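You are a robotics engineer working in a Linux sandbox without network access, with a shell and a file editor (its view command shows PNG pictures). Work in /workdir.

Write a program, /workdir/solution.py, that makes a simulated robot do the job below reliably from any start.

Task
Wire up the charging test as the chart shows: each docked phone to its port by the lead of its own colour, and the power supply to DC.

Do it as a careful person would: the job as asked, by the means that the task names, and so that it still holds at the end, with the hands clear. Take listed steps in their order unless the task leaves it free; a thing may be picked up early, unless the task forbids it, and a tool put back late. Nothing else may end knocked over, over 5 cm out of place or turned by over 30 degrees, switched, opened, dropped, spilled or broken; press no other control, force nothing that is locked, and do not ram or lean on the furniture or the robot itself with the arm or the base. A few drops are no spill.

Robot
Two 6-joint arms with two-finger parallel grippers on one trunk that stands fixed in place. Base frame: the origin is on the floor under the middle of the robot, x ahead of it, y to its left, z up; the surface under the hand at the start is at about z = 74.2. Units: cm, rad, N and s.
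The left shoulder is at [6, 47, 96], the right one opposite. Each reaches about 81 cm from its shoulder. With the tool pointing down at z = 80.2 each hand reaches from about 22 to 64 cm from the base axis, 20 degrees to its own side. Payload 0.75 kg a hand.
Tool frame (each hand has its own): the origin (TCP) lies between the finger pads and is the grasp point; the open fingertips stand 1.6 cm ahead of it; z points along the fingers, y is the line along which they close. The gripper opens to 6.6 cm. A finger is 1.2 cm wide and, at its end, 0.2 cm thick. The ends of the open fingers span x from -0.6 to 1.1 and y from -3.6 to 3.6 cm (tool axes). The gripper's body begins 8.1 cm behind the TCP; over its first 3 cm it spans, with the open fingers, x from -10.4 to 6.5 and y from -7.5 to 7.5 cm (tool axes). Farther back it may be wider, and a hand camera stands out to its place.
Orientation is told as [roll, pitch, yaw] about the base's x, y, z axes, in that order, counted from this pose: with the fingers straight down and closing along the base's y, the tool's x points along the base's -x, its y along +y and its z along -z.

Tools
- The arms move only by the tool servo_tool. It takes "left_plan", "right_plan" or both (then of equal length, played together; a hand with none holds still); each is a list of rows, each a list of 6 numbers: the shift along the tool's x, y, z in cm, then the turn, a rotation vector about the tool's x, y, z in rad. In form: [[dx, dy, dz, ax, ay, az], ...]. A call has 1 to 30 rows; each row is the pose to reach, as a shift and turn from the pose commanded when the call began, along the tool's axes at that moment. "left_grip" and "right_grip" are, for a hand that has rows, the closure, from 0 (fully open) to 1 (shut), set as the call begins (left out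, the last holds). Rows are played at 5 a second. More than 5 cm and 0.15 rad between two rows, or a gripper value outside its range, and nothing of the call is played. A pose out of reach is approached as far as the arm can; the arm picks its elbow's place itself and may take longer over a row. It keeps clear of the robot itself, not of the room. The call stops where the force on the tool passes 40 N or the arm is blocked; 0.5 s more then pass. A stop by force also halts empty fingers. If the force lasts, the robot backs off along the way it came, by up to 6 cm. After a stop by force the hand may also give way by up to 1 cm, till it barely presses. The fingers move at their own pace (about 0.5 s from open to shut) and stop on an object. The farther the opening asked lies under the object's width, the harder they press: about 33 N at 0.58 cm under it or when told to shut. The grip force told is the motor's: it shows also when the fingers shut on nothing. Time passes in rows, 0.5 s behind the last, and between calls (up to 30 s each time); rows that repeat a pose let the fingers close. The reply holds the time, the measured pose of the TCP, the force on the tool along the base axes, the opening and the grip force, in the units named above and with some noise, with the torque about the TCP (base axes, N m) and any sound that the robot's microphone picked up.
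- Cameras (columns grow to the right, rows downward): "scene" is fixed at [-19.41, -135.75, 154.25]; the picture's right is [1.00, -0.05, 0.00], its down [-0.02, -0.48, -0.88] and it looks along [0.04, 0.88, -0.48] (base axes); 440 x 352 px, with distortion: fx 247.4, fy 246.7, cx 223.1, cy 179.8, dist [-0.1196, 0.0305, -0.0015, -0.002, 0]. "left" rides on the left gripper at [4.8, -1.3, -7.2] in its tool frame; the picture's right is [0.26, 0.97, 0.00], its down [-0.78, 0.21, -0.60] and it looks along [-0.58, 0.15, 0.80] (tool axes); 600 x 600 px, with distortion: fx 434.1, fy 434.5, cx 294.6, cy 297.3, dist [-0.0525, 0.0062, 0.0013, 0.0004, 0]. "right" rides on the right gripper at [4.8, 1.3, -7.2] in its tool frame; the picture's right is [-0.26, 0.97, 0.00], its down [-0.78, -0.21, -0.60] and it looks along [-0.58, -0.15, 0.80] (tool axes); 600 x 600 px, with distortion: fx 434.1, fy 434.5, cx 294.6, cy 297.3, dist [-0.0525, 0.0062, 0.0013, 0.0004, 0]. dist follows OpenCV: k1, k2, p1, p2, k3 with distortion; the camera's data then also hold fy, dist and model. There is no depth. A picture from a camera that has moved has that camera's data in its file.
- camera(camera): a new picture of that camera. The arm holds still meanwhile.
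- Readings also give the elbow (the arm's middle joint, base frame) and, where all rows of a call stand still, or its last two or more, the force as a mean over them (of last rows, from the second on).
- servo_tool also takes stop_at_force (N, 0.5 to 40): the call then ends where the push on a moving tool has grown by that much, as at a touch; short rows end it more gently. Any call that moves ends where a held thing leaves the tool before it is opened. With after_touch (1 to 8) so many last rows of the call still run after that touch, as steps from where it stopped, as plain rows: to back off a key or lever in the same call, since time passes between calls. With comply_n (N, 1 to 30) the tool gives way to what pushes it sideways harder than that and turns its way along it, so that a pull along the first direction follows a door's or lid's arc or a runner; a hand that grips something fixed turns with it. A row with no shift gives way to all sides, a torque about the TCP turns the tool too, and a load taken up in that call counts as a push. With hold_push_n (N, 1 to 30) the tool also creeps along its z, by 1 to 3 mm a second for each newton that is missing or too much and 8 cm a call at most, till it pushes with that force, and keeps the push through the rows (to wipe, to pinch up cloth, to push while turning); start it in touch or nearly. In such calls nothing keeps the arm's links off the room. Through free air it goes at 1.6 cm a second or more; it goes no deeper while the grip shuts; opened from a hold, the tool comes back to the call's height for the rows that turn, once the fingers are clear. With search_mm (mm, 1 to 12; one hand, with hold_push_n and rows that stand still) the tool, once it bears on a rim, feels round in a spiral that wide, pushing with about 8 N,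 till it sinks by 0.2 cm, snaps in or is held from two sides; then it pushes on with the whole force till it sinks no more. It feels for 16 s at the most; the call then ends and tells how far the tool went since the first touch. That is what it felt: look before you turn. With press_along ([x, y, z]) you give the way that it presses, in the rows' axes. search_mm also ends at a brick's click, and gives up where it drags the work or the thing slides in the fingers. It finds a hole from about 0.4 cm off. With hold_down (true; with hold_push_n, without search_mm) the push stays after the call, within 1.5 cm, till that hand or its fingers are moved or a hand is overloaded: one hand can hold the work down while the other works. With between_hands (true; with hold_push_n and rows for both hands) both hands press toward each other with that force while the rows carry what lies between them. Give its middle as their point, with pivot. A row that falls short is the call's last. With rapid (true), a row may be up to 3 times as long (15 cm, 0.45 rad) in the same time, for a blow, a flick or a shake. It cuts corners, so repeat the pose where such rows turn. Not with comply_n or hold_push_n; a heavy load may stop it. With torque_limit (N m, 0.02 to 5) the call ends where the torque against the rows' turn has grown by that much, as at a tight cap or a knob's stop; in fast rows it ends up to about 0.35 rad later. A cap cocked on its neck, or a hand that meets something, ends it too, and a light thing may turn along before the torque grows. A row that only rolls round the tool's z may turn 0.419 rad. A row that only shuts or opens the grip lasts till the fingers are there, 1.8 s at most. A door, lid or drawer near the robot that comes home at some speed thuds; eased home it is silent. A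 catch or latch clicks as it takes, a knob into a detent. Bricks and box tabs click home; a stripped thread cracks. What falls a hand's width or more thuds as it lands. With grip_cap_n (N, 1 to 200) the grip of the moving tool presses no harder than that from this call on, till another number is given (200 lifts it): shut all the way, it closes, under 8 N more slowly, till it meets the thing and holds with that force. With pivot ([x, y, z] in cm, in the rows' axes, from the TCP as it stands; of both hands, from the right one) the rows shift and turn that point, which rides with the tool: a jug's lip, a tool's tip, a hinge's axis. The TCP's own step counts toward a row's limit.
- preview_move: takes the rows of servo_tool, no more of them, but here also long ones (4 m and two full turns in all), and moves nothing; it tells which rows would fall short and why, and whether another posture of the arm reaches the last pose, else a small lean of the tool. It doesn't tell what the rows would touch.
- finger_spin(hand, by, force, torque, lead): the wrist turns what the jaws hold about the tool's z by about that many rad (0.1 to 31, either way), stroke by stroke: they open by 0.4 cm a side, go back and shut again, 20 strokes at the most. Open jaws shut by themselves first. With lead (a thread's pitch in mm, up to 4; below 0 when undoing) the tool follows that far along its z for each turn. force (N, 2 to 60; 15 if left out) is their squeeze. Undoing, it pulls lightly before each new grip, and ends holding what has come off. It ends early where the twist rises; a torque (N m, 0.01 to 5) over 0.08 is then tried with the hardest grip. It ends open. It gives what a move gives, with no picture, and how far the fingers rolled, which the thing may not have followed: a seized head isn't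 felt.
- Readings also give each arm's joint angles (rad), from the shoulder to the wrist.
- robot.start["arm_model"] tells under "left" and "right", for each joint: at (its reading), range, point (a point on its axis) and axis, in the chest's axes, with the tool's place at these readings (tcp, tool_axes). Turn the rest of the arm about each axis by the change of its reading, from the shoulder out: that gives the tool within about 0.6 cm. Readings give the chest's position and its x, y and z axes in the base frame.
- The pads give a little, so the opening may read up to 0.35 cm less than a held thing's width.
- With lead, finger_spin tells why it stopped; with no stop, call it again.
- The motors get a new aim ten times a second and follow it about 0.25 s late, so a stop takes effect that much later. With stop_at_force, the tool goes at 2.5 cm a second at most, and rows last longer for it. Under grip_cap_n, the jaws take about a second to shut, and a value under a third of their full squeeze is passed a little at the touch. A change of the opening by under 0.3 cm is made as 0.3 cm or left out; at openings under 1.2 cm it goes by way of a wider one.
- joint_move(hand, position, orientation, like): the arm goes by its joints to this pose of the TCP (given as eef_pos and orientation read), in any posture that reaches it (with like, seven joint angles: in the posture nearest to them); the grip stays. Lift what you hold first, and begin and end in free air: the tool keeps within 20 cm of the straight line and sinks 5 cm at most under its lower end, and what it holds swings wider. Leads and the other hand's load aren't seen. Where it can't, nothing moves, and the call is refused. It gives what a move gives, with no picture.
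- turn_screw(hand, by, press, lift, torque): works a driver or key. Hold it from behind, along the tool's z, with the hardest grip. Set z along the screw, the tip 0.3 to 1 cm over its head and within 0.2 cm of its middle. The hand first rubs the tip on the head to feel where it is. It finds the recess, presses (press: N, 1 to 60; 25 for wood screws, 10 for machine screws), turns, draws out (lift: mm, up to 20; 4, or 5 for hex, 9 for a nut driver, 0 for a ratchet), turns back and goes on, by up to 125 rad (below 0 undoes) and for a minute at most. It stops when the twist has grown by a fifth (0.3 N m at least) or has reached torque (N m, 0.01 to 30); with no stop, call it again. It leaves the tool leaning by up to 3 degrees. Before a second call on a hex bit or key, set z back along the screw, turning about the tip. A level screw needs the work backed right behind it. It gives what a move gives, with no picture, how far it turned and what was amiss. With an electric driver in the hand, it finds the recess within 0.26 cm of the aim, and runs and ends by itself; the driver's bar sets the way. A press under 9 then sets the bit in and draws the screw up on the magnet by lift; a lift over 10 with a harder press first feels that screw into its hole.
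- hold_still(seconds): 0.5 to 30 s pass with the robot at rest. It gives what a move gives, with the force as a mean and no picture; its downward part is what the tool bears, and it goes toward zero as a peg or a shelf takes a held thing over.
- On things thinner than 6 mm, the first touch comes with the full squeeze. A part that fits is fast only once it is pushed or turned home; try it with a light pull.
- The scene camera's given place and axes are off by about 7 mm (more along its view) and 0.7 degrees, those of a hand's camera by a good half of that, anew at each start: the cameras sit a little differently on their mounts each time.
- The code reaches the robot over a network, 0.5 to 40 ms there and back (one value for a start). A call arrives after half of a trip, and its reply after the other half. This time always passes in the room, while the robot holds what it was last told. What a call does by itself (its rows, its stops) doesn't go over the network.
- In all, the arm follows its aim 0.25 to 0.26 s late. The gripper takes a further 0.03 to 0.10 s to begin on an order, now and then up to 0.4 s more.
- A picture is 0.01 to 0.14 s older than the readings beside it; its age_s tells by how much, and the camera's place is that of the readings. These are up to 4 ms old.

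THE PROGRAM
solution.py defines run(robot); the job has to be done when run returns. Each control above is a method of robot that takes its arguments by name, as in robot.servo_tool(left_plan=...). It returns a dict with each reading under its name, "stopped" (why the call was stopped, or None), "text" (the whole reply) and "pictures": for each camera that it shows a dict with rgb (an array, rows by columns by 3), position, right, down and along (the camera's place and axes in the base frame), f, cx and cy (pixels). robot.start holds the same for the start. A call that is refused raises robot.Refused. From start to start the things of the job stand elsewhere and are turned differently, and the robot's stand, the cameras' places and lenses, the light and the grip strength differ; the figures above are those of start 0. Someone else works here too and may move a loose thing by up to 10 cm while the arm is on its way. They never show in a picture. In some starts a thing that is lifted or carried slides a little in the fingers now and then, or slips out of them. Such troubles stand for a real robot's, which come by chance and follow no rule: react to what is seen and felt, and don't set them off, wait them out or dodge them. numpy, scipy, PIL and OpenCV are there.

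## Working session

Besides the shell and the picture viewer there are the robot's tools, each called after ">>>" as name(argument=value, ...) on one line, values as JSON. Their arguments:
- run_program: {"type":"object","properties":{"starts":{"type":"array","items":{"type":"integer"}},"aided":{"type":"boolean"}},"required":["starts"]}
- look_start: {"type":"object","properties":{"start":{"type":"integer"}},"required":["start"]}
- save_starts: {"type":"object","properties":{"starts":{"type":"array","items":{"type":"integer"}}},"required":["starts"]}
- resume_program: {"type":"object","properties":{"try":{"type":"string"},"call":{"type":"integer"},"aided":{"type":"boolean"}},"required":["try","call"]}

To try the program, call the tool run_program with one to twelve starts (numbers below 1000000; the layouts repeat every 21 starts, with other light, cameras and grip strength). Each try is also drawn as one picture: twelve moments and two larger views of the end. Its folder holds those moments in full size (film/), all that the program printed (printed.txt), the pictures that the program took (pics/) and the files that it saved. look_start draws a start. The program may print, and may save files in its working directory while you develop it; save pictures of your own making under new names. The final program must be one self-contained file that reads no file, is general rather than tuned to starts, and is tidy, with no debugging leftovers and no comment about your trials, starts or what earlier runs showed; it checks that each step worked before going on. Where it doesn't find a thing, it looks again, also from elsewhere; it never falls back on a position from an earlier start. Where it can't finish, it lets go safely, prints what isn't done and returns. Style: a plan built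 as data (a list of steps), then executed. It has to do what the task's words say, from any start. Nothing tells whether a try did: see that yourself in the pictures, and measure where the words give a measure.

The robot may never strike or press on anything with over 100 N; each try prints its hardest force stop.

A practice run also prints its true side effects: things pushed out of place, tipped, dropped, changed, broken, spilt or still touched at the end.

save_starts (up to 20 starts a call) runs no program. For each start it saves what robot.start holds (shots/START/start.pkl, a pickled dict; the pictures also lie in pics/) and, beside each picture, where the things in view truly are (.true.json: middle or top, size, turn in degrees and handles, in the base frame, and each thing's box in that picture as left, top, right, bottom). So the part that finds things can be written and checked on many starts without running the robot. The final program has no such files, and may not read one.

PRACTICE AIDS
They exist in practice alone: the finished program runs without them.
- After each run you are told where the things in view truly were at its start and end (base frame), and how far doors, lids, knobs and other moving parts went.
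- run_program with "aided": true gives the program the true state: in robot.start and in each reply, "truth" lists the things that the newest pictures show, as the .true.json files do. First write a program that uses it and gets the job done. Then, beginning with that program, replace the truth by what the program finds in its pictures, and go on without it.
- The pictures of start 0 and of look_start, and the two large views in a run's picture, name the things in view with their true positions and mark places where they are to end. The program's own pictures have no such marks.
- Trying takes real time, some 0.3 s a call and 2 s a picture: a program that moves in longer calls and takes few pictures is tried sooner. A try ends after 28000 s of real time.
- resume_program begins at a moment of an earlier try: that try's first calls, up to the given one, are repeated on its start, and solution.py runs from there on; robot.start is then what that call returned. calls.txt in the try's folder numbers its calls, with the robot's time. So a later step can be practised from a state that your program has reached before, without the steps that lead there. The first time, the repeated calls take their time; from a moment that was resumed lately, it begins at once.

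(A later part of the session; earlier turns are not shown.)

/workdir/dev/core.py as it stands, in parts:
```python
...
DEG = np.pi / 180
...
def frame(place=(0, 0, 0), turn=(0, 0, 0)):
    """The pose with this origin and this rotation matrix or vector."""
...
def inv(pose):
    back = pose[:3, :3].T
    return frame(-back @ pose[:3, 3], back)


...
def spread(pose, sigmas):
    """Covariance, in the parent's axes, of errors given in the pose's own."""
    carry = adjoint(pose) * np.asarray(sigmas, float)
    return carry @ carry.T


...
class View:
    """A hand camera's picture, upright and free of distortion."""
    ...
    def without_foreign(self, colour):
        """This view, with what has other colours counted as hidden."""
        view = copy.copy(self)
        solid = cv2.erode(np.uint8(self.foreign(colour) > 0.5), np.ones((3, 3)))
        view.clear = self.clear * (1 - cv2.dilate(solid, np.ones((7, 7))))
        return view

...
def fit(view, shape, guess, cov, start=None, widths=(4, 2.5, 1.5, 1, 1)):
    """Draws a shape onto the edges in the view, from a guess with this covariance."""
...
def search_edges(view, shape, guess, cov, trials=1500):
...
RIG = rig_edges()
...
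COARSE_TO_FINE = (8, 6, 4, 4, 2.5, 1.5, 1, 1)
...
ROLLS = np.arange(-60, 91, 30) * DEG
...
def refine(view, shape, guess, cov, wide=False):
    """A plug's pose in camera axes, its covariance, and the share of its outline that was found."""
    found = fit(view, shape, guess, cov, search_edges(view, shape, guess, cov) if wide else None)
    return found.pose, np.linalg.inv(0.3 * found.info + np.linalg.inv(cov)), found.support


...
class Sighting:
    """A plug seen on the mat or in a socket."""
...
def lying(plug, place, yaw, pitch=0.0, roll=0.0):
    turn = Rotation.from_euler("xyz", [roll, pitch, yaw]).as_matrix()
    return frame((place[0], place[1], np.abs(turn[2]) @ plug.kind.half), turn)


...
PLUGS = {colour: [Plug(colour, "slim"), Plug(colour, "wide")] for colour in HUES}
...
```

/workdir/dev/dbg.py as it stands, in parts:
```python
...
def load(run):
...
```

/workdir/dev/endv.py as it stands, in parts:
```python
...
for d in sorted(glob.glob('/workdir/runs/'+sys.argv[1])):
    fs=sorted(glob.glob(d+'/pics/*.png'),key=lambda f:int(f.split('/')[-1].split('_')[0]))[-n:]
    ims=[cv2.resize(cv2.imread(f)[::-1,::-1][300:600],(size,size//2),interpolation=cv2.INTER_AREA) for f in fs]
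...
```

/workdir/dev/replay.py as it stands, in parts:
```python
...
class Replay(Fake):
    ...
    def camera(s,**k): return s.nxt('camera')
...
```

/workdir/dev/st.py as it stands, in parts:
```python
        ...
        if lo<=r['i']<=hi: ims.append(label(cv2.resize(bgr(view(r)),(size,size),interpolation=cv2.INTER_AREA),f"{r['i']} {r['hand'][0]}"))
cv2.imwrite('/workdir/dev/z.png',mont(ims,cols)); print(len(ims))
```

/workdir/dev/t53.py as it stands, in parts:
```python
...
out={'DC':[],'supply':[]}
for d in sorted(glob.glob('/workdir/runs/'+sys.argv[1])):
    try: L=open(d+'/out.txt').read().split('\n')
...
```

View /workdir/dev/z1.png

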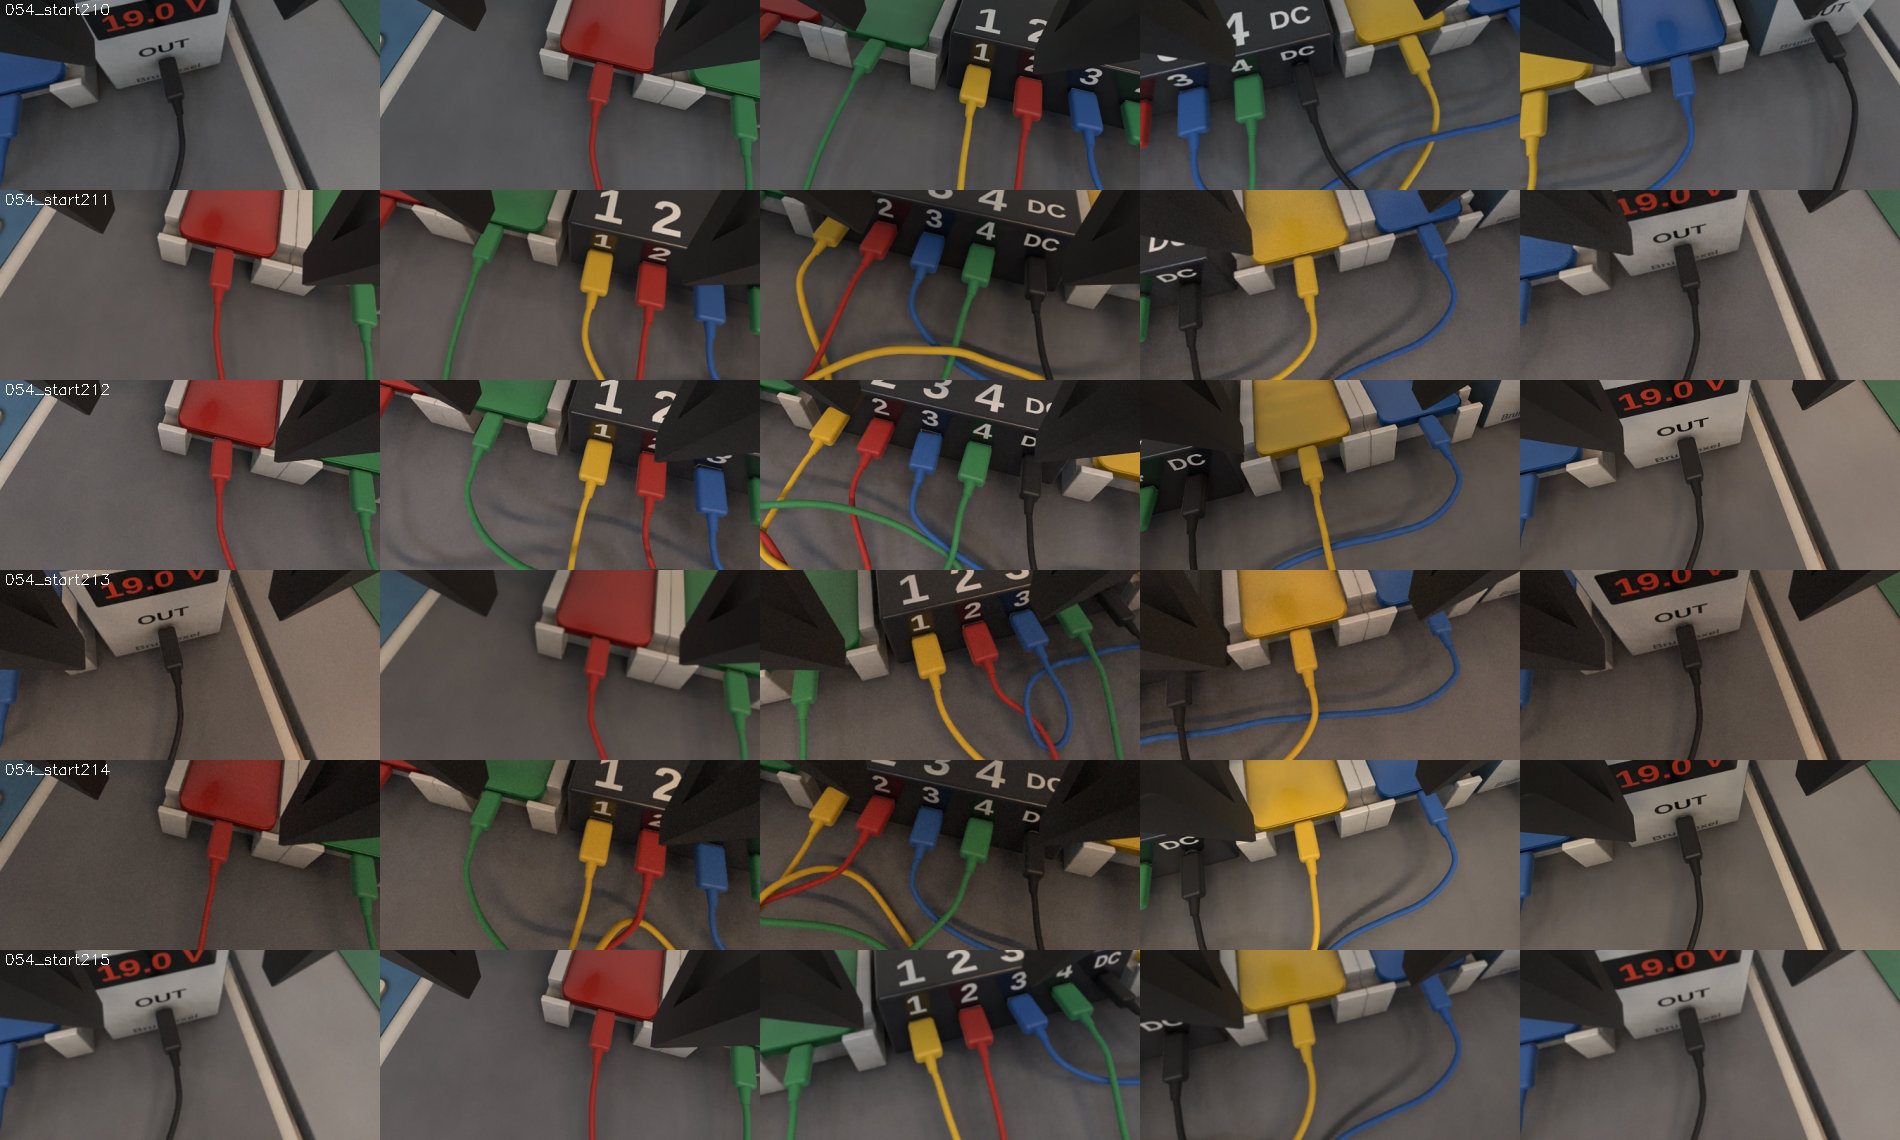

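View /workdir/dev/z2.png

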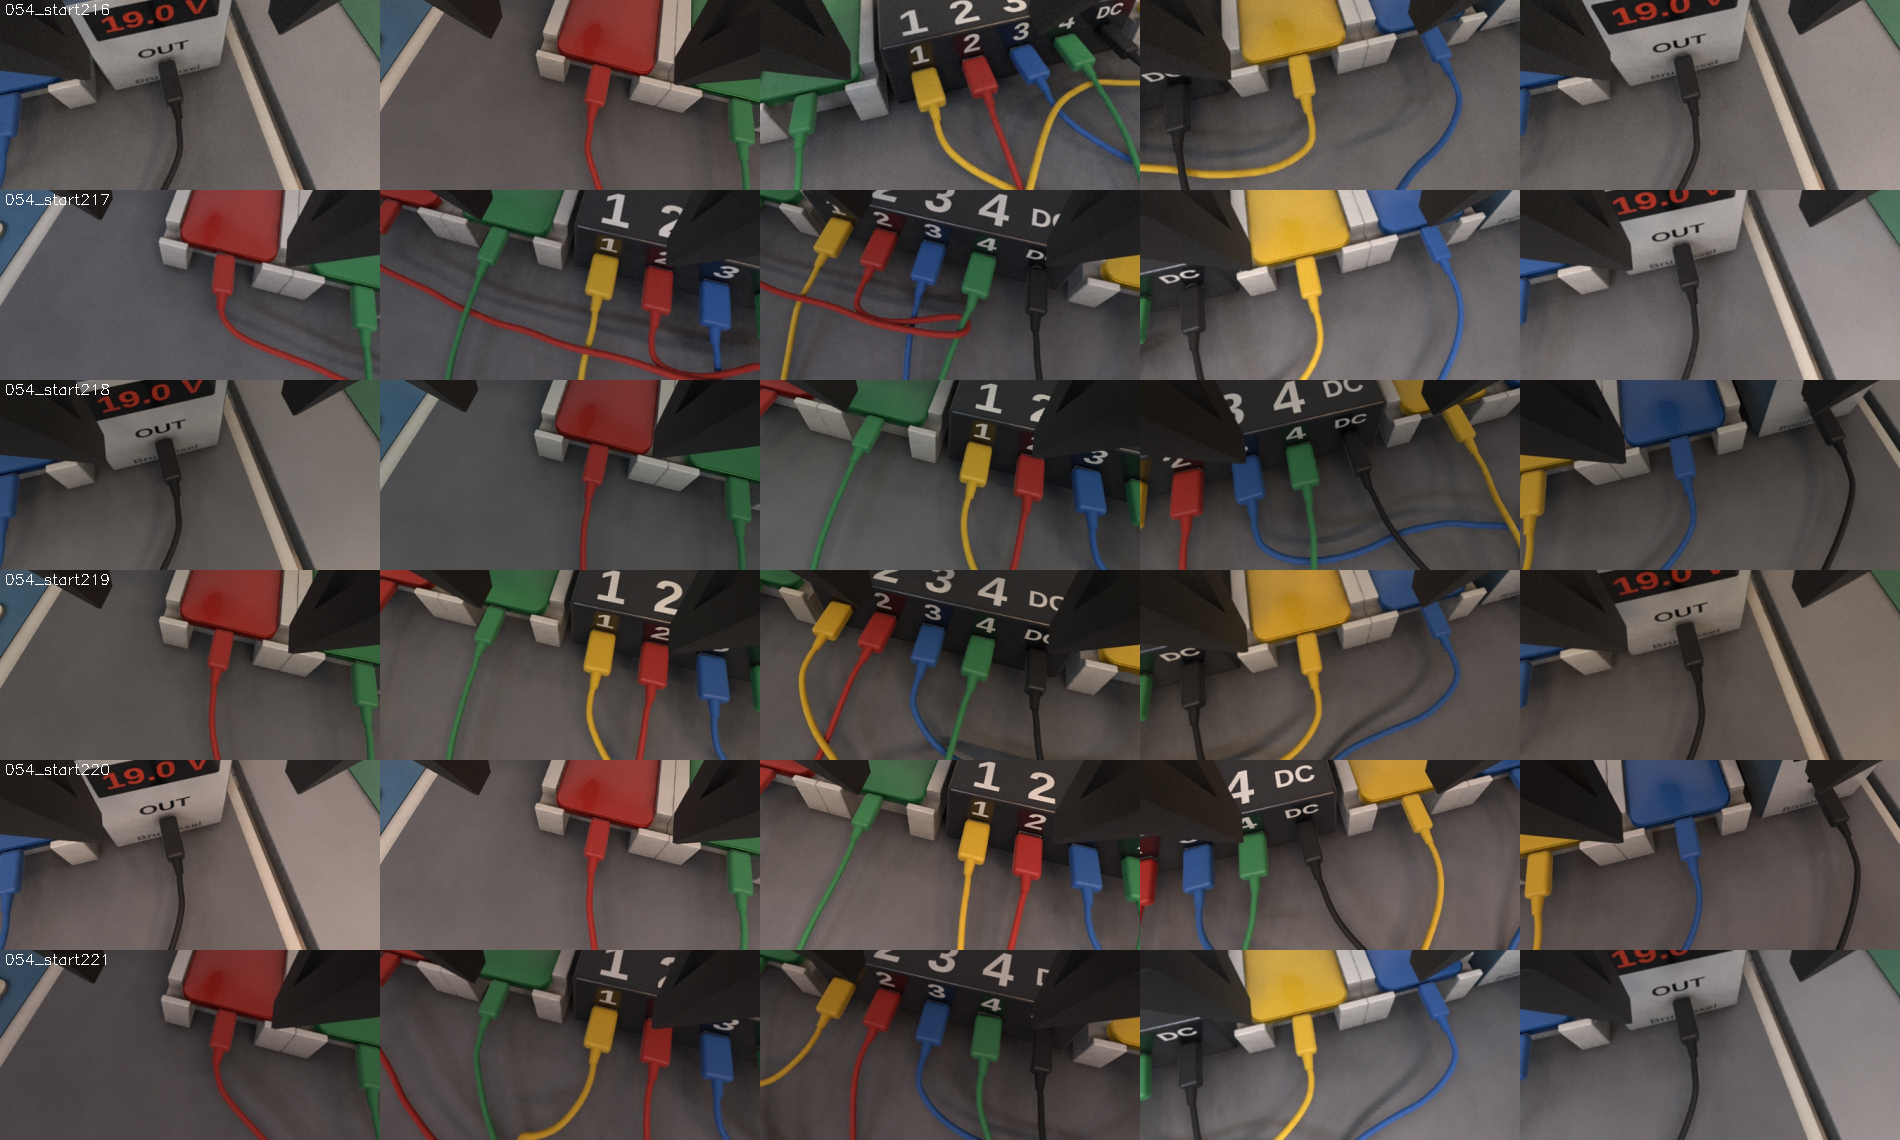

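>>> run_program(starts=[222,223,224,225,226,227,228,229,230,238,246,247])

```text
start 222: the program ran to its end; ended at 2208 s after 1410 calls; force stops 0; side effects: none; picture: runs/055_start222/film.png
truly, at the start (base frame, cm): red lead middle [38.9, -15.5, 74.4]; red wide plug middle [50.4, -18.9, 74.6], turned -84.0 degrees; green lead middle [30.7, 6.5, 73.5]; green slim plug middle [39.9, 13.9, 74.6], turned -73.0 degrees; green wide plug middle [42.5, 5.3, 74.6], turned -73.0 degrees; yellow lead middle [38.0, 7.2, 74.4]; yellow slim plug middle [50.5, 5.6, 74.6], turned -127.0 degrees; yellow wide plug middle [45.2, -1.7, 74.6], turned -127.0 degrees; blue lead middle [35.9, -27.3, 74.4]; blue slim plug middle [46.8, -22.7, 74.6], turned -88.0 degrees; blue wide plug middle [47.1, -31.6, 74.6], turned -101.0 degrees; black lead middle [34.0, -39.7, 74.4]; black round plug middle [45.6, -36.3, 74.7], turned -103.0 degrees; black round plug middle [44.3, -45.3, 74.7], turned -96.0 degrees; docked phone middle [59.6, -39.0, 77.6], turned -99.0 degrees; docked phone middle [61.1, -30.1, 77.6], turned -99.0 degrees
truly, at the end (base frame, cm): red lead middle [51.3, 1.8, 77.7]; red slim plug middle [59.4, 8.7, 77.6], turned 78.0 degrees; green lead middle [50.6, -6.8, 77.2]; green slim plug middle [57.9, -0.1, 77.6], turned 80.0 degrees; yellow lead middle [47.0, -15.1, 77.7]; blue lead middle [47.2, -25.5, 76.2]; blue slim plug middle [51.7, -37.5, 77.6], turned -105.0 degrees; black lead middle [43.4, -32.8, 75.6]; black round plug middle [50.0, -47.5, 77.4], turned -98.0 degrees; short parts rest middle [54.8, 35.8, 74.8], turned -99.0 degrees; docked phone middle [59.7, -39.0, 77.6], turned -100.0 degrees; docked phone middle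 [61.1, -30.1, 77.6], turned -100.0 degrees; freshly glued phone middle [41.4, -75.0, 76.1], turned -99.0 degrees; stripped phone frame middle [63.9, 57.1, 76.6], turned -99.0 degrees
green wide plug into port 4: it did not lie flat
green wide plug into port 4: it did not lie flat
green wide plug into port 4: the fingers did not close on it
green wide plug into port 4: it did not lie flat
green wide plug into port 4: it did not lie flat
green wide plug into port 4: it did not lie flat
green wide plug into port 4: it did not lie flat
green wide plug into port 4: the fingers did not close on it
red slim plug into the red phone: no hand can get at it
green slim plug into the green phone: it has slid too far in the fingers

start 223: the program ran to its end; ended at 598 s after 465 calls; force stops 0; side effects: none; picture: runs/055_start223/film.png
truly, at the start (base frame, cm): red lead middle [35.9, 4.4, 74.4]; red slim plug middle [47.4, 7.6, 74.6], turned -96.0 degrees; red wide plug middle [46.4, -1.4, 74.6], turned -96.0 degrees; green lead middle [29.1, 21.6, 74.0]; green slim plug middle [39.8, 26.8, 74.6], turned -86.0 degrees; green wide plug middle [40.4, 17.8, 74.6], turned -86.0 degrees; yellow lead middle [25.1, 5.7, 73.8]; yellow slim plug middle [36.8, 3.9, 74.6], turned -122.0 degrees; yellow wide plug middle [32.2, -3.9, 74.6], turned -121.0 degrees; blue lead middle [33.1, -12.8, 74.4]; blue slim plug middle [44.4, -16.2, 74.6], turned -129.0 degrees; blue wide plug middle [38.8, -23.3, 74.6], turned -129.0 degrees; black lead middle [27.3, -38.7, 74.4]; black round plug middle [36.5, -31.0, 74.7], turned -72.0 degrees; black round plug middle [39.3, -39.6, 74.7], turned -72.0 degrees; docked phone middle [55.6, -22.4, 77.6], turned -100.0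 degrees
truly, at the end (base frame, cm): red lead middle [42.6, 8.1, 75.7]; red slim plug middle [54.4, 16.4, 77.6], turned -97.0 degrees; red wide plug middle [51.0, -3.2, 77.4], turned -102.0 degrees; green lead middle [41.7, 2.5, 75.7]; green slim plug middle [52.9, 7.6, 77.6], turned -102.0 degrees; green wide plug middle [49.7, -10.1, 77.4], turned -103.0 degrees; yellow lead middle [41.9, -6.6, 76.6]; yellow wide plug middle [51.6, 0.2, 77.4], turned -100.0 degrees; blue lead middle [41.4, -17.0, 76.1]; blue wide plug middle [50.3, -6.8, 77.4], turned -97.0 degrees; black lead middle [37.8, -24.8, 76.0]; black round plug middle [44.2, -39.7, 77.4], turned -100.0 degrees; short parts rest middle [50.4, 43.6, 74.8], turned -100.0 degrees; phone battery middle [53.3, 40.4, 75.7], turned -100.0 degrees; freshly glued phone middle [35.2, -67.0, 76.1], turned -100.0 degrees; docked phone middle [54.0, -31.3, 77.6], turned -100.0 degrees

start 224: the program ran to its end; ended at 672 s after 522 calls; force stops 0; side effects: none; picture: runs/055_start224/film.png
truly, at the start (base frame, cm): red lead middle [35.2, 14.9, 74.5]; red slim plug middle [48.3, 18.9, 74.6], turned -91.0 degrees; red wide plug middle [43.9, 9.1, 74.6], turned -90.0 degrees; green lead middle [35.2, 42.3, 74.4]; green slim plug middle [46.1, 46.9, 74.6], turned -89.0 degrees; green wide plug middle [46.4, 38.0, 74.6], turned -89.0 degrees; yellow lead middle [34.5, 30.3, 74.4]; yellow slim plug middle [45.6, 34.4, 74.6], turned -92.0 degrees; yellow wide plug middle [45.4, 25.4, 74.6], turned -92.0 degrees; blue lead middle [33.2, 4.3, 74.4]; blue slim plug middle [42.3, 12.0, 74.6], turned -75.0 degrees; blue wide plug middle [45.1, 3.5, 74.6], turned -72.0 degrees; black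 lead middle [33.2, -20.1, 74.4]; black round plug middle [41.1, -11.1, 74.7], turned -63.0 degrees; black round plug middle [45.2, -19.2, 74.7], turned -63.0 degrees; docked phone middle [60.1, 0.1, 77.6], turned -86.0 degrees
truly, at the end (base frame, cm): red lead middle [41.1, 25.3, 75.5]; red wide plug middle [50.9, 17.5, 77.4], turned -82.0 degrees; green lead middle [43.8, 16.0, 76.8]; green slim plug middle [50.2, 28.5, 77.6], turned -85.0 degrees; green wide plug middle [51.4, 10.6, 77.4], turned -88.0 degrees; yellow lead middle [41.5, 10.8, 75.8]; yellow slim plug middle [52.1, -0.4, 77.6], turned -87.0 degrees; yellow wide plug middle [50.6, 21.0, 77.4], turned 95.0 degrees; blue lead middle [46.8, 5.4, 76.6]; blue wide plug middle [51.1, 14.0, 77.4], turned -84.0 degrees; black lead middle [43.5, -6.6, 75.7]; black round plug middle [51.6, 7.1, 77.4], turned -87.0 degrees; freshly glued phone middle [51.0, -48.1, 76.1], turned -86.0 degrees; phone battery middle [42.7, 60.5, 75.7], turned -86.0 degrees; short parts rest middle [39.0, 62.9, 74.8], turned -86.0 degrees; docked phone middle [57.7, 38.0, 77.6], turned -86.0 degrees

start 225: the program ran to its end; ended at 779 s after 588 calls; force stops 0; side effects: none; picture: runs/055_start225/film.png
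truly, at the start (base frame, cm): red lead middle [33.9, 7.2, 74.6]; red slim plug middle [45.7, 7.9, 74.6], turned -110.0 degrees; red wide plug middle [42.9, -0.6, 74.6], turned -109.0 degrees; green lead middle [29.0, 34.8, 74.4]; green slim plug middle [40.9, 34.9, 74.6], turned -111.0 degrees; green wide plug middle [37.7, 26.5, 74.6], turned -111.0 degrees; yellow lead middle [34.9, 15.5, 74.4]; yellow slim plug middle [43.9, 23.3, 74.6], turned -71.0 degrees; yellow wide plug middle [46.9, 14.8, 74.6], turned -71.0 degrees; blue lead middle [37.2, -16.0, 74.5]; blue slim plug middle [46.2, -8.7, 74.6], turned -67.0 degrees; blue wide plug middle [49.7, -17.0, 74.6], turned -67.0 degrees; black lead middle [30.5, -16.4, 74.1]; black round plug middle [42.5, -15.6, 74.7], turned -108.0 degrees; black round plug middle [39.6, -24.2, 74.7], turned -108.0 degrees; docked phone middle [57.9, 19.5, 77.6], turned -79.0 degrees
truly, at the end (base frame, cm): red lead middle [40.3, 14.8, 75.6]; red slim plug middle [48.2, 26.9, 77.6], turned -79.0 degrees; red wide plug middle [52.1, 7.2, 77.4], turned -79.0 degrees; green lead middle [41.3, 7.3, 75.7]; green slim plug middle [49.9, 18.0, 77.6], turned -79.0 degrees; green wide plug middle [53.3, 0.4, 77.4], turned -80.0 degrees; yellow lead middle [45.3, 0.7, 76.2]; yellow wide plug middle [51.4, 10.7, 77.4], turned 101.0 degrees; blue lead middle [50.6, -9.2, 76.1]; blue wide plug middle [52.6, 3.7, 77.4], turned -75.0 degrees; black lead middle [51.0, -16.4, 76.6]; short parts rest middle [34.5, 50.7, 74.8], turned -79.0 degrees; docked phone middle [56.2, 28.4, 77.6], turned -79.0 degrees; stripped phone frame middle [35.7, 73.9, 76.6], turned -79.0 degrees; freshly glued phone middle [60.3, -57.9, 76.1], turned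 -79.0 degrees; docked phone middle [57.9, 19.5, 77.6], turned -79.0 degrees

start 226: the program did not end by itself; ended at 399 s after 309 calls; force stops 0; side effects: none; picture: runs/055_start226/film.png
truly, at the start (base frame, cm): red lead middle [34.6, -12.9, 74.4]; red slim plug middle [42.7, -4.3, 74.6], turned -66.0 degrees; red wide plug middle [46.6, -12.4, 74.6], turned -65.0 degrees; green lead middle [25.9, 25.1, 74.3]; green slim plug middle [37.7, 24.5, 74.6], turned -115.0 degrees; green wide plug middle [34.0, 16.3, 74.6], turned -115.0 degrees; yellow lead middle [32.6, 21.5, 74.8]; yellow slim plug middle [44.2, 24.4, 74.6], turned -99.0 degrees; yellow wide plug middle [42.9, 15.5, 74.6], turned -99.0 degrees; blue lead middle [35.7, -14.4, 74.5]; blue slim plug middle [45.8, -8.0, 74.6], turned -79.0 degrees; blue wide plug middle [47.4, -16.8, 74.6], turned -79.0 degrees; black lead middle [26.7, -22.2, 74.2]; black round plug middle [36.8, -15.3, 74.8], turned -75.0 degrees; black round plug middle [38.2, -24.2, 74.7], turned -78.0 degrees; docked phone middle [57.2, 16.5, 77.6], turned -87.0 degrees
truly, at the end (base frame, cm): red lead middle [37.2, 1.1, 75.2]; green lead middle [40.1, 15.3, 75.4]; green slim plug middle [49.1, 16.1, 77.6], turned -88.0 degrees; blue lead middle [39.4, -20.2, 75.2]; black lead middle [28.1, -26.1, 74.3]; black round plug middle [39.0, -27.3, 74.7], turned -118.0 degrees; black round plug middle [37.3, -34.3, 74.7], turned -116.0 degrees; docked phone middle [57.2, 16.5, 77.6], turned -87.0 degrees; docked phone middle [56.6, 25.5, 77.6], turned -87.0 degrees; wiring chart middle [80.6, 7.4, 87.3], turned -89.0 degrees; phone battery middle [41.7, 48.1, 75.7], turned -87.0 degrees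; freshly glued phone middle [49.4, -60.6, 76.1], turned -87.0 degrees; short parts rest middle [38.1, 50.5, 74.8], turned -87.0 degrees; docked phone middle [59.3, -21.4, 77.6], turned -87.0 degrees; lilac back glass middle [59.4, -60.0, 75.7], turned -87.0 degrees; ribbed wooden rest middle [59.4, -60.0, 74.9], turned -87.0 degrees
green wide plug into port 4: it has slid too far in the fingers
green wide plug into port 4: it is nowhere to be seen

start 227: the program ran to its end; ended at 599 s after 452 calls; force stops 0; side effects: none; picture: runs/055_start227/film.png
truly, at the start (base frame, cm): red lead middle [30.2, -5.5, 74.4]; red slim plug middle [39.9, 1.3, 74.6], turned -77.0 degrees; red wide plug middle [42.0, -7.5, 74.6], turned -77.0 degrees; green lead middle [30.4, 22.3, 74.4]; green slim plug middle [38.5, 31.0, 74.6], turned -65.0 degrees; green wide plug middle [42.4, 22.8, 74.6], turned -65.0 degrees; yellow lead middle [34.5, 1.6, 74.4]; yellow slim plug middle [45.7, 5.7, 74.6], turned -92.0 degrees; yellow wide plug middle [45.5, -3.3, 74.6], turned -92.0 degrees; blue lead middle [24.8, -10.7, 74.1]; blue slim plug middle [35.8, -5.9, 74.6], turned -89.0 degrees; blue wide plug middle [36.0, -14.9, 74.6], turned -89.0 degrees; black lead middle [30.2, -28.7, 74.4]; black round plug middle [42.2, -27.8, 74.7], turned -107.0 degrees; black round plug middle [39.5, -36.4, 74.7], turned -107.0 degrees; docked phone middle [56.9, 12.6, 77.6], turned -85.0 degrees
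truly, at the end (base frame, cm): red lead middle [38.7, 10.5, 75.8]; red slim plug middle [47.9, 20.8, 77.6], turned -84.0 degrees; red wide plug middle [49.9, 0.9, 77.4], turned -84.0 degrees; green lead middle [39.2, 2.4, 75.8]; green slim plug middle [48.8, 11.9, 77.6], turned -85.0 degrees; green wide plug middle [50.6, -6.0, 77.4], turned -86.0 degrees; yellow lead middle [46.8, -4.1, 76.4]; yellow wide plug middle [49.6, 4.4, 77.4], turned -86.0 degrees; blue lead middle [45.0, -12.7, 76.5]; blue wide plug middle [50.3, -2.6, 77.4], turned -83.0 degrees; black lead middle [43.1, -23.6, 75.6]; black round plug middle [53.3, -35.9, 77.4], turned -85.0 degrees; phone battery middle [40.3, 43.6, 75.7], turned -85.0 degrees; short parts rest middle [36.5, 45.9, 74.8], turned -85.0 degrees; stripped phone frame middle [39.9, 68.8, 76.6], turned -85.0 degrees; freshly glued phone middle [52.0, -64.7, 76.1], turned -85.0 degrees

start 228: the program ran to its end; ended at 728 s after 527 calls; force stops 0; side effects: none; picture: runs/055_start228/film.png
truly, at the start (base frame, cm): red lead middle [36.1, 16.8, 74.4]; red slim plug middle [47.5, 20.9, 74.6], turned -92.0 degrees; red wide plug middle [46.7, 11.8, 74.6], turned -86.0 degrees; green lead middle [38.7, 31.1, 74.4]; green slim plug middle [47.9, 38.5, 74.6], turned -73.0 degrees; green wide plug middle [50.6, 29.9, 74.6], turned -73.0 degrees; yellow lead middle [33.3, 17.5, 74.5]; yellow slim plug middle [43.5, 24.2, 74.6], turned -79.0 degrees; yellow wide plug middle [44.7, 15.4, 74.6], turned -80.0 degrees; blue lead middle [31.2, -0.5, 74.3]; blue slim plug middle [41.9, 4.8, 74.6], turned -86.0 degrees; blue wide plug middle [42.6, -4.2, 74.6], turned -86.0 degrees; black lead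 middle [35.2, -24.3, 74.4]; black round plug middle [46.1, -19.3, 74.7], turned -88.0 degrees; docked phone middle [62.8, -6.5, 77.6], turned -87.0 degrees; docked phone middle [63.4, -15.5, 77.6], turned -87.0 degrees
truly, at the end (base frame, cm): red lead middle [42.9, 19.7, 75.6]; red wide plug middle [53.7, 11.0, 77.4], turned -88.0 degrees; green lead middle [43.2, 14.3, 75.9]; green slim plug middle [53.0, 22.0, 77.6], turned -87.0 degrees; green wide plug middle [54.1, 4.0, 77.4], turned -90.0 degrees; yellow lead middle [46.7, 4.4, 76.5]; yellow slim plug middle [54.8, -7.0, 77.6], turned -87.0 degrees; yellow wide plug middle [53.5, 14.4, 77.4], turned -83.0 degrees; blue lead middle [46.2, -5.9, 76.7]; blue wide plug middle [54.0, 7.4, 77.4], turned -86.0 degrees; black lead middle [46.1, -12.9, 75.8]; black round plug middle [54.4, 0.5, 77.4], turned -86.0 degrees; black round plug middle [55.8, -26.0, 77.4], turned -86.0 degrees; short parts rest middle [41.9, 56.3, 74.8], turned -87.0 degrees; freshly glued phone middle [53.6, -54.7, 76.1], turned -87.0 degrees; docked phone middle [60.5, 31.4, 77.6], turned -87.0 degrees

start 229: the program ran to its end; ended at 635 s after 466 calls; force stops 0; side effects: none; picture: runs/055_start229/film.png
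truly, at the start (base frame, cm): red lead middle [38.4, -12.2, 74.4]; red wide plug middle [48.6, -18.4, 74.6], turned -101.0 degrees; green lead middle [38.4, 18.6, 74.4]; green slim plug middle [50.2, 19.8, 74.6], turned -106.0 degrees; green wide plug middle [47.8, 11.1, 74.6], turned -106.0 degrees; yellow lead middle [32.0, -2.8, 74.1]; yellow slim plug middle [43.9, -2.2, 74.6], turned -110.0 degrees; yellow wide plug middle [40.9, -10.7, 74.7], turned -107.0 degrees; blue lead middle [29.9, -21.7, 74.0]; blue slim plug middle [39.5, -14.7, 74.6], turned -75.0 degrees; blue wide plug middle [41.7, -23.5, 74.6], turned -76.0 degrees; black lead middle [38.1, -38.7, 74.4]; black round plug middle [49.6, -35.2, 74.7], turned -95.0 degrees; black round plug middle [48.7, -44.2, 74.7], turned -95.0 degrees; docked phone middle [63.3, -28.9, 77.6], turned -96.0 degrees; docked phone middle [66.5, -0.1, 77.6], turned -96.0 degrees
truly, at the end (base frame, cm): red lead middle [49.8, -2.5, 76.5]; red slim plug middle [59.5, 9.7, 77.6], turned -95.0 degrees; green lead middle [49.8, -9.3, 76.5]; green slim plug middle [58.5, 0.8, 77.6], turned -96.0 degrees; yellow lead middle [48.6, -15.8, 77.1]; blue lead middle [49.4, -23.0, 76.2]; blue slim plug middle [54.3, -37.0, 77.6], turned -98.0 degrees; black lead middle [45.8, -32.7, 75.8]; black round plug middle [53.2, -46.9, 77.4], turned -96.0 degrees; short parts rest middle [53.4, 36.6, 74.8], turned -96.0 degrees; docked phone middle [62.3, -37.9, 77.6], turned -96.0 degrees; docked phone middle [63.3, -29.0, 77.6], turned -96.0 degrees; stripped phone frame middle [61.4, 58.3, 76.6], turned -96.0 degrees; freshly glued phone middle [46.0, -74.8, 76.1], turned -96.0 degrees

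start 230: the program ran to its end; ended at 582 s after 441 calls; force stops 0; side effects: none; picture: runs/055_start230/film.png
truly, at the start (base frame, cm): red lead middle [33.3, 4.0, 74.4]; red slim plug middle [45.2, 3.6, 74.6], turned -114.0 degrees; red wide plug middle [41.6, -4.7, 74.6], turned -114.0 degrees; green lead middle [30.0, 16.9, 74.3]; green slim plug middle [39.3, 24.3, 74.6], turned -73.0 degrees; green wide plug middle [41.9, 15.7, 74.6], turned -75.0 degrees; yellow lead middle [35.9, 16.5, 74.4]; yellow slim plug middle [45.7, 23.2, 74.6], turned -78.0 degrees; yellow wide plug middle [47.6, 14.4, 74.6], turned -78.0 degrees; blue lead middle [33.4, -16.2, 74.4]; blue slim plug middle [43.9, -11.6, 74.6], turned -84.0 degrees; blue wide plug middle [44.9, -20.5, 74.6], turned -84.0 degrees; black lead middle [26.6, -27.8, 74.3]; black round plug middle [37.2, -22.2, 74.7], turned -84.0 degrees; black round plug middle [38.1, -31.2, 74.7], turned -84.0 degrees; docked phone middle [59.1, -14.9, 77.6], turned -94.0 degrees
truly, at the end (base frame, cm): red lead middle [44.8, 9.6, 76.4]; red slim plug middle [53.4, 23.5, 77.6], turned -90.0 degrees; red wide plug middle [52.2, 3.6, 77.4], turned -93.0 degrees; green lead middle [41.9, 7.2, 75.7]; green slim plug middle [52.9, 14.6, 77.6], turned -94.0 degrees; green wide plug middle [51.8, -3.3, 77.4], turned -95.0 degrees; yellow lead middle [42.6, -1.4, 76.3]; yellow wide plug middle [52.4, 7.1, 77.4], turned 88.0 degrees; blue lead middle [45.2, -11.8, 76.2]; blue wide plug middle [52.0, 0.1, 77.4], turned -92.0 degrees; black lead middle [41.6, -19.5, 75.7]; black round plug middle [49.7, -33.3, 77.4], turned -93.0 degrees; short parts rest middle [46.2, 50.1, 74.8],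 turned -94.0 degrees; freshly glued phone middle [43.9, -61.5, 76.1], turned -94.0 degrees; lilac back glass middle [53.9, -62.1, 75.7], turned -94.0 degrees; docked phone middle [58.5, -23.9, 77.6], turned -94.0 degrees

start 238: the program crashed; ended at 594 s after 472 calls; force stops 0; side effects: none; picture: runs/055_start238/film.png
truly, at the start (base frame, cm): red lead middle [28.5, 8.8, 74.5]; red slim plug middle [37.0, 17.9, 74.6], turned -63.0 degrees; red wide plug middle [40.4, 8.4, 74.6], turned -70.0 degrees; green slim plug middle [34.7, 35.2, 74.6], turned -81.0 degrees; green wide plug middle [36.2, 26.4, 74.6], turned -81.0 degrees; yellow lead middle [30.8, 24.7, 74.4]; yellow slim plug middle [40.0, 32.3, 74.6], turned -73.0 degrees; yellow wide plug middle [42.8, 23.7, 74.6], turned -73.0 degrees; blue lead middle [33.3, 10.0, 74.5]; blue slim plug middle [44.8, 12.6, 74.6], turned -100.0 degrees; blue wide plug middle [43.4, 3.6, 74.6], turned -98.0 degrees; black lead middle [33.0, -5.1, 74.4]; black round plug middle [45.0, -4.5, 74.7], turned -109.0 degrees; black round plug middle [42.0, -13.0, 74.7], turned -109.0 degrees; docked phone middle [56.1, -4.4, 77.6], turned -90.0 degrees; docked phone middle [56.4, 33.6, 77.6], turned -90.0 degrees
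truly, at the end (base frame, cm): red lead middle [44.4, 17.4, 77.2]; red slim plug middle [48.1, 33.3, 77.6], turned -77.0 degrees; yellow lead middle [40.9, 7.9, 76.4]; black lead middle [33.3, -13.1, 74.4]; black round plug middle [40.2, -25.0, 74.7], turned -144.0 degrees; docked phone middle [56.4, 33.6, 77.6], turned -90.0 degrees; docked phone middle [56.4, 24.6, 77.6], turned -90.0 degrees; phone battery middle [42.9, 57.1, 75.7], turned -90.0 degrees; short parts rest middle [39.5, 59.7, 74.8], turned -90.0 degrees; freshly glued phone middle [43.7, -51.8, 76.1], turned -90.0 degrees; end stop middle [43.2, -62.3, 75.0], turned -90.0 degrees; lilac back glass middle [53.7, -51.9, 75.7], turned -90.0 degrees; ribbed wooden rest middle [53.7, -51.9, 74.9], turned -90.0 degrees; end stop middle [51.7, -62.4, 75.0], turned -90.0 degrees; docked phone middle [56.2, -4.4, 77.6], turned -91.0 degrees; wiring chart middle [79.7, 6.6, 87.3], turned -91.0 degrees
Traceback (most recent call last):
  File "solution.py", line 2125, in run
    execute(bench, plan + [(stand_clear, arm) for arm in bench.arms])
    ~~~~~~~^^^^^^^^^^^^^^^^^^^^^^^^^^^^^^^^^^^^^^^^^^^^^^^^^^^^^^^^^^
  File "solution.py", line 2111, in execute
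    action(bench, subject)
    ~~~~~~^^^^^^^^^^^^^^^^
  File "solution.py", line 2089, in review
    connect(bench, link)
    ~~~~~~~^^^^^^^^^^^^^
  File "solution.py", line 2075, in connect
    work_at(bench, link)
    ~~~~~~~^^^^^^^^^^^^^
  File "solution.py", line 2064, in work_at
    handle(bench, link, sighting, view, grasp, place, go)
    ~~~~~~^^^^^^^^^^^^^^^^^^^^^^^^^^^^^^^^^^^^^^^^^^^^^^^
  File "solution.py", line 2002, in handle
    with carrying(bench, grasp, sighting) as held:
         ~~~~~~~~^^^^^^^^^^^^^^^^^^^^^^^^
  File "solution.py", line 1908, in carrying
    held = pick_up(bench, grasp, sighting)
  File "solution.py", line 1887, in pick_up
    held = take(bench, grasp, sighting)
  File "solution.py", line 1843, in take
    seen, cov = find_again(bench.look(arm), seen)
                ~~~~~~~~~~^^^^^^^^^^^^^^^^^^^^^^^
  File "solution.py", line 984, in find_again
    pose, found_cov, support = max(fits, key=lambda found: found[2] + plug.covers(view, found[0], mask))
                               ~~~^^^^^^^^^^^^^^^^^^^^^^^^^^^^^^^^^^^^^^^^^^^^^^^^^^^^^^^^^^^^^^^^^^^^^^
  File "solution.py", line 984, in <lambda>
    pose, found_cov, support = max(fits, key=lambda found: found[2] + plug.covers(view, found[0], mask))
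                                                                      ~~~~~~~~~~~^^^^^^^^^^^^^^^^^^^^^^
  File "solution.py", line 898, in covers
    template = self.template(view, pose)
  File "solution.py", line 889, in template
    body, sleeve = filled(self.body[::5]), filled(self.sleeve)
                   ~~~~~~^^^^^^^^^^^^^^^^
  File "solution.py", line 885, in filled
    image = np.zeros((2 * reach + 1,) * 2, np.uint8)
ValueError: negative dimensions are not allowed

start 246: the program ran to its end; ended at 737 s after 550 calls; force stops 0; side effects: none; picture: runs/055_start246/film.png
truly, at the start (base frame, cm): red lead middle [33.9, 7.2, 74.6]; red slim plug middle [45.7, 7.9, 74.6], turned -110.0 degrees; red wide plug middle [42.9, -0.6, 74.6], turned -109.0 degrees; green lead middle [29.0, 34.8, 74.4]; green slim plug middle [40.9, 34.9, 74.6], turned -111.0 degrees; green wide plug middle [37.7, 26.5, 74.6], turned -111.0 degrees; yellow lead middle [34.9, 15.5, 74.4]; yellow slim plug middle [43.9, 23.3, 74.6], turned -71.0 degrees; yellow wide plug middle [46.9, 14.8, 74.6], turned -71.0 degrees; blue lead middle [37.2, -16.0, 74.5]; blue slim plug middle [46.2, -8.7, 74.6], turned -67.0 degrees; blue wide plug middle [49.7, -17.0, 74.6], turned -67.0 degrees; black lead middle [30.5, -16.4, 74.1]; black round plug middle [42.5, -15.6, 74.7], turned -108.0 degrees; black round plug middle [39.6, -24.2, 74.7], turned -108.0 degrees; docked phone middle [57.9, 19.5, 77.6], turned -79.0 degrees
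truly, at the end (base frame, cm): red lead middle [40.7, 13.7, 75.6]; red slim plug middle [48.3, 26.9, 77.6], turned -79.0 degrees; red wide plug middle [52.0, 7.3, 77.4], turned -79.0 degrees; green lead middle [41.4, 7.2, 75.8]; green slim plug middle [50.0, 18.0, 77.6], turned -79.0 degrees; green wide plug middle [53.3, 0.4, 77.4], turned -80.0 degrees; yellow lead middle [45.1, 0.7, 76.2]; yellow wide plug middle [51.4, 10.7, 77.4], turned 101.0 degrees; blue lead middle [50.5, -9.1, 76.0]; blue wide plug middle [52.7, 3.7, 77.4], turned -76.0 degrees; black lead middle [51.0, -16.3, 76.5]; black round plug middle [58.9, -29.1, 77.4], turned -80.0 degrees; short parts rest middle [34.5, 50.7, 74.8], turned -79.0 degrees; docked phone middle [56.2, 28.4, 77.6], turned -79.0 degrees; stripped phone frame middle [35.7, 73.9, 76.6], turned -79.0 degrees; freshly glued phone middle [60.3, -57.9, 76.1], turned -79.0 degrees

start 247: the program ran to its end; ended at 806 s after 624 calls; force stops 0; side effects: none; picture: runs/055_start247/film.png
truly, at the start (base frame, cm): red lead middle [34.6, -12.9, 74.4]; red slim plug middle [42.7, -4.3, 74.6], turned -66.0 degrees; red wide plug middle [46.6, -12.4, 74.6], turned -65.0 degrees; green lead middle [25.9, 25.1, 74.3]; green slim plug middle [37.7, 24.5, 74.6], turned -115.0 degrees; green wide plug middle [34.0, 16.3, 74.6], turned -115.0 degrees; yellow lead middle [32.6, 21.5, 74.8]; yellow slim plug middle [44.2, 24.4, 74.6], turned -99.0 degrees; yellow wide plug middle [42.9, 15.5, 74.6], turned -99.0 degrees; blue lead middle [35.7, -14.4, 74.5]; blue slim plug middle [45.8, -8.0, 74.6], turned -79.0 degrees; blue wide plug middle [47.4, -16.8, 74.6], turned -79.0 degrees; black lead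 middle [26.7, -22.2, 74.2]; black round plug middle [36.8, -15.3, 74.8], turned -75.0 degrees; black round plug middle [38.2, -24.2, 74.7], turned -78.0 degrees; docked phone middle [57.2, 16.5, 77.6], turned -87.0 degrees
truly, at the end (base frame, cm): red lead middle [40.7, 11.8, 75.2]; red slim plug middle [48.6, 25.0, 77.6], turned -86.0 degrees; red wide plug middle [49.7, 5.0, 77.4], turned -84.0 degrees; green lead middle [42.7, 4.2, 76.6]; green slim plug middle [49.0, 15.9, 77.6], turned -80.0 degrees; green wide plug middle [50.2, -1.9, 77.4], turned -86.0 degrees; yellow lead middle [42.6, -0.6, 76.8]; yellow wide plug middle [49.6, 8.6, 77.4], turned -87.0 degrees; blue lead middle [43.9, -8.6, 77.7]; blue wide plug middle [50.0, 1.5, 77.4], turned -85.0 degrees; black lead middle [42.1, -19.2, 75.6]; black round plug middle [51.9, -31.9, 77.4], turned -87.0 degrees; short parts rest middle [38.1, 50.5, 74.8], turned -87.0 degrees; freshly glued phone middle [49.4, -60.6, 76.1], turned -87.0 degrees; docked phone middle [56.6, 25.5, 77.6], turned -86.0 degrees; lilac back glass middle [59.4, -60.0, 75.7], turned -87.0 degrees
```

```bash
cd /workdir/dev; for s in 226 238; do d=../runs/055_start$s; tail -8 $d/calls.txt | tr '\n' '|'; echo; ls -l --time-style=full-iso $d/pics/*.png | sort -k7 | tail -4 | awk '{print $7,$9}'; ls -l --time-style=full-iso $d | awk '{print $7,$9}' | tr '\n' '|'; echo; done; cat ../runs/055_start226/printed.txt; free -m | head -2; cat > lastp.py <<'EOF'
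"""lastp.py cols size RUNDIR a b [RUNDIR a b]: pictures a..b (python slice, by order) of untraced runs"""
import sys,glob,cv2,numpy as np
cols,size=map(int,sys.argv[1:3]); ims=[]; A=sys.argv[3:]
for d,a,b in zip(A[::3],A[1::3],A[2::3]):
    fs=sorted(glob.glob('/workdir/runs/'+d+'/pics/*.png'),key=lambda f:int(f.split('/')[-1].split('_')[0]))
    for k,f in list(enumerate(fs))[int(a):int(b) or None]:
        im=cv2.resize(cv2.imread(f)[::-1,::-1],(size,size),interpolation=cv2.INTER_AREA)
        cv2.putText(im,f"#{k} "+f.split('/')[-1][:-4],(4,14),0,.5,(255,0,255),1); ims.append(im)
while len(ims)%cols: ims.append(0*ims[0])
cv2.imwrite('/workdir/dev/z.png',np.vstack([np.hstack(ims[i:i+cols]) for i in range(0,len(ims),cols)]))
EOF
python3 lastp.py 4 360 055_start226 -4 0 055_start238 -4 0
```

```text
302 390.9 s camera|303 393.0 s servo_tool|304 393.0 s camera|305 394.6 s servo_tool|306 394.6 s camera|307 396.0 s servo_tool|308 399.1 s servo_tool|309 399.1 s camera|
00:00:00.000000000 ../runs/055_start226/pics/342_right.png
00:00:00.000000000 ../runs/055_start226/pics/344_right.png
00:00:00.000000000 ../runs/055_start226/pics/346_right.png
00:00:00.000000000 ../runs/055_start226/pics/349_left.png
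 |00:00:00.000000000 calls.txt|12:36:40.585186404 film|00:00:00.000000000 film.png|12:36:26.857185902 pics|12:34:15.309181094 printed.txt|12:20:03.497508376 solution.py|
465 578.9 s servo_tool|466 579.0 s camera|467 583.1 s servo_tool|468 587.1 s servo_tool|469 587.1 s camera|470 591.8 s servo_tool|471 594.4 s servo_tool|472 594.4 s camera|
00:00:00.000000000 ../runs/055_start238/pics/510_left.png
00:00:00.000000000 ../runs/055_start238/pics/512_left.png
00:00:00.000000000 ../runs/055_start238/pics/515_right.png
00:00:00.000000000 ../runs/055_start238/pics/518_left.png
 |00:00:00.000000000 calls.txt|12:45:48.329206423 film|00:00:00.000000000 film.png|12:45:29.628402052 pics|12:45:30.089205757 printed.txt|12:20:03.389060493 solution.py|
green wide plug into port 4: it has slid too far in the fingers
green wide plug into port 4: it is nowhere to be seen
               total        used        free      shared  buff/cache   available
Mem:            3984         358        3561          13         309        3626
```

View /workdir/dev/z.png

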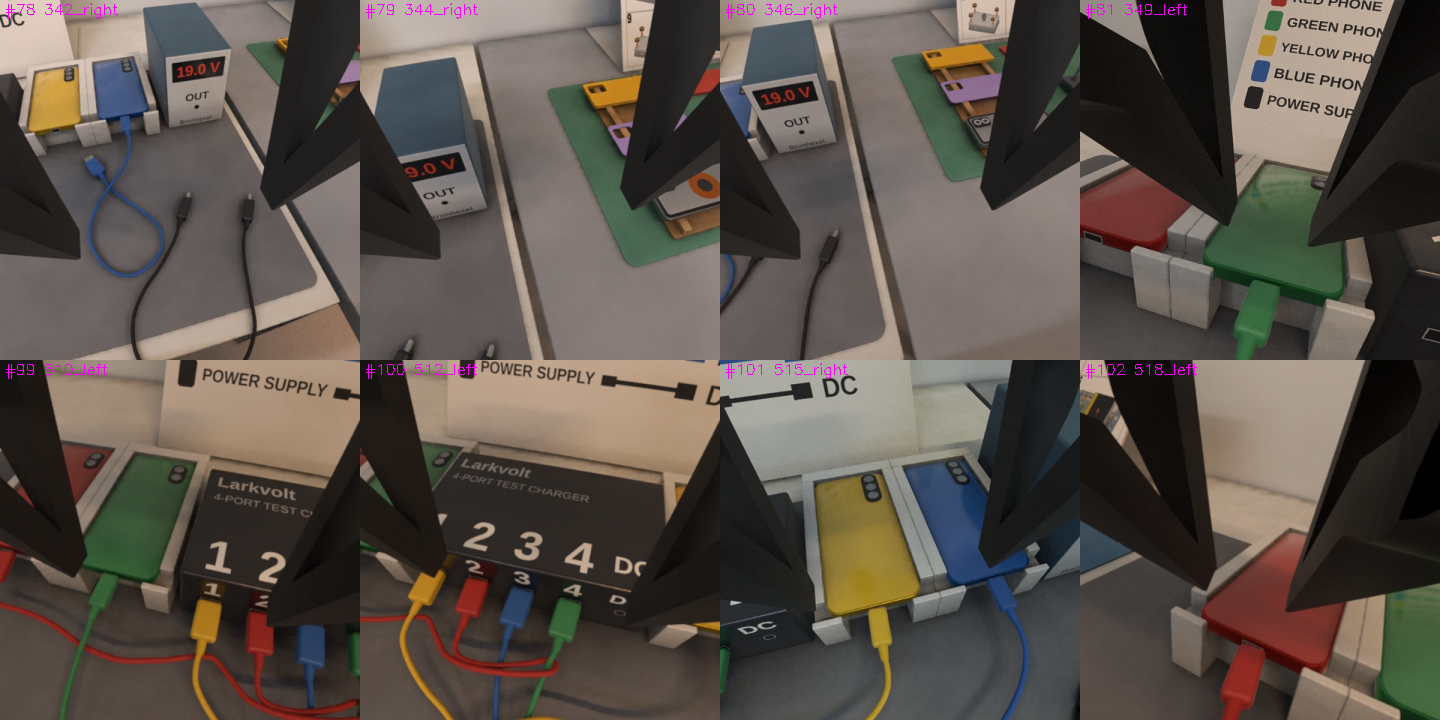

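```bash
cd /workdir/dev; cat ../runs/055_start226/pics/349_left.json | tr -d ' \n' | cut -c1-600; echo; cat > t60.py <<'EOF'
import json,sys,core
from core import *
def getview(run,name,phone,dock,yaw):
    j=json.load(open(f'/workdir/runs/{run}/pics/{name}.json')); j['rgb']=cv2.imread(f'/workdir/runs/{run}/pics/{name}.png')[:,:,::-1]
    v=View(j); rig=frame((*phone,74.2),yaw*DEG*Z)@frame((-6.8,-dock,0))
    g=inv(v.told)@rig; cov=np.diag([.6,.6,.6,.05,.05,.05])**2
    f=fit(v,RIG,g,cov,search_edges(v,RIG,g,cov,20000),COARSE_TO_FINE); v.camera=inv(f.pose); print('rig',round(f.support,2),v.camera[:3,3].round(1))
    return v
CASES=[('055_start226','349_left',(57.2,16.5),14.5,3,'green'),('055_start238','518_left',(56.4,33.6),23.5,0,'red')]
if __name__=='__main__':
  for run,name,phone,dock,yaw,c in CASES:
    v=getview(run,name,phone,dock,yaw); plug=PLUGS[c][0]; m=v.without_foreign(c); rng=np.random.default_rng(0); worst=[]
    for k in range(12):
        seen=Sighting(plug,frame((-1.295,dock,3.4)+rng.normal(0,.1,3)),1.1,True); tc=inv(v.camera); up=tc@seen.stance
        loose=spread(up,[.4,.4,.05,.04,.04,.06])+spread(up,[0,0,.15,.25,.2,.1])
        for roll in ROLLS:
            g=tc@lying(plug,seen.place,0,0,roll); p,_,s=refine(m,plug,g,loose,True); worst.append((round(float(np.linalg.norm((p-g)[:3,3])),1),round(float(p[2,3]),2),round(float(s),2)))
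    print(run,sorted(worst)[::-1][:8])
EOF
python3 t60.py
```

```text
{"position":[39.96,13.93,87.06],"right":[-0.2104,0.9673,-0.1417],"down":[0.3527,0.2103,0.9118],"along":[0.9118,0.1418,-0.3855],"f":434.1,"cx":294.6,"cy":297.3,"fy":434.5,"dist":[-0.0525,0.0062,0.0013,0.0004,0],"model":"radial","age_s":0.027}

rig 0.37 [-8.7 13.6 11.8]
055_start226 [(32.9, -19.79, 0.0), (28.2, -15.72, 0.02), (22.9, 6.28, 0.0), (21.1, 3.3, 0.0), (14.9, 6.34, 0.01), (14.7, 6.08, 0.0), (13.8, -0.36, 0.01), (13.6, -2.15, 0.0)]
rig 0.42 [-8.7 20.1 12.4]
055_start238 [(15.3, 6.26, 0.0), (9.2, 9.04, 0.24), (8.0, 6.8, 0.06), (7.7, 6.33, 0.0), (7.6, 7.47, 0.03), (7.5, 7.24, 0.04), (7.2, 7.4, 0.05), (6.5, 8.54, 0.01)]
```

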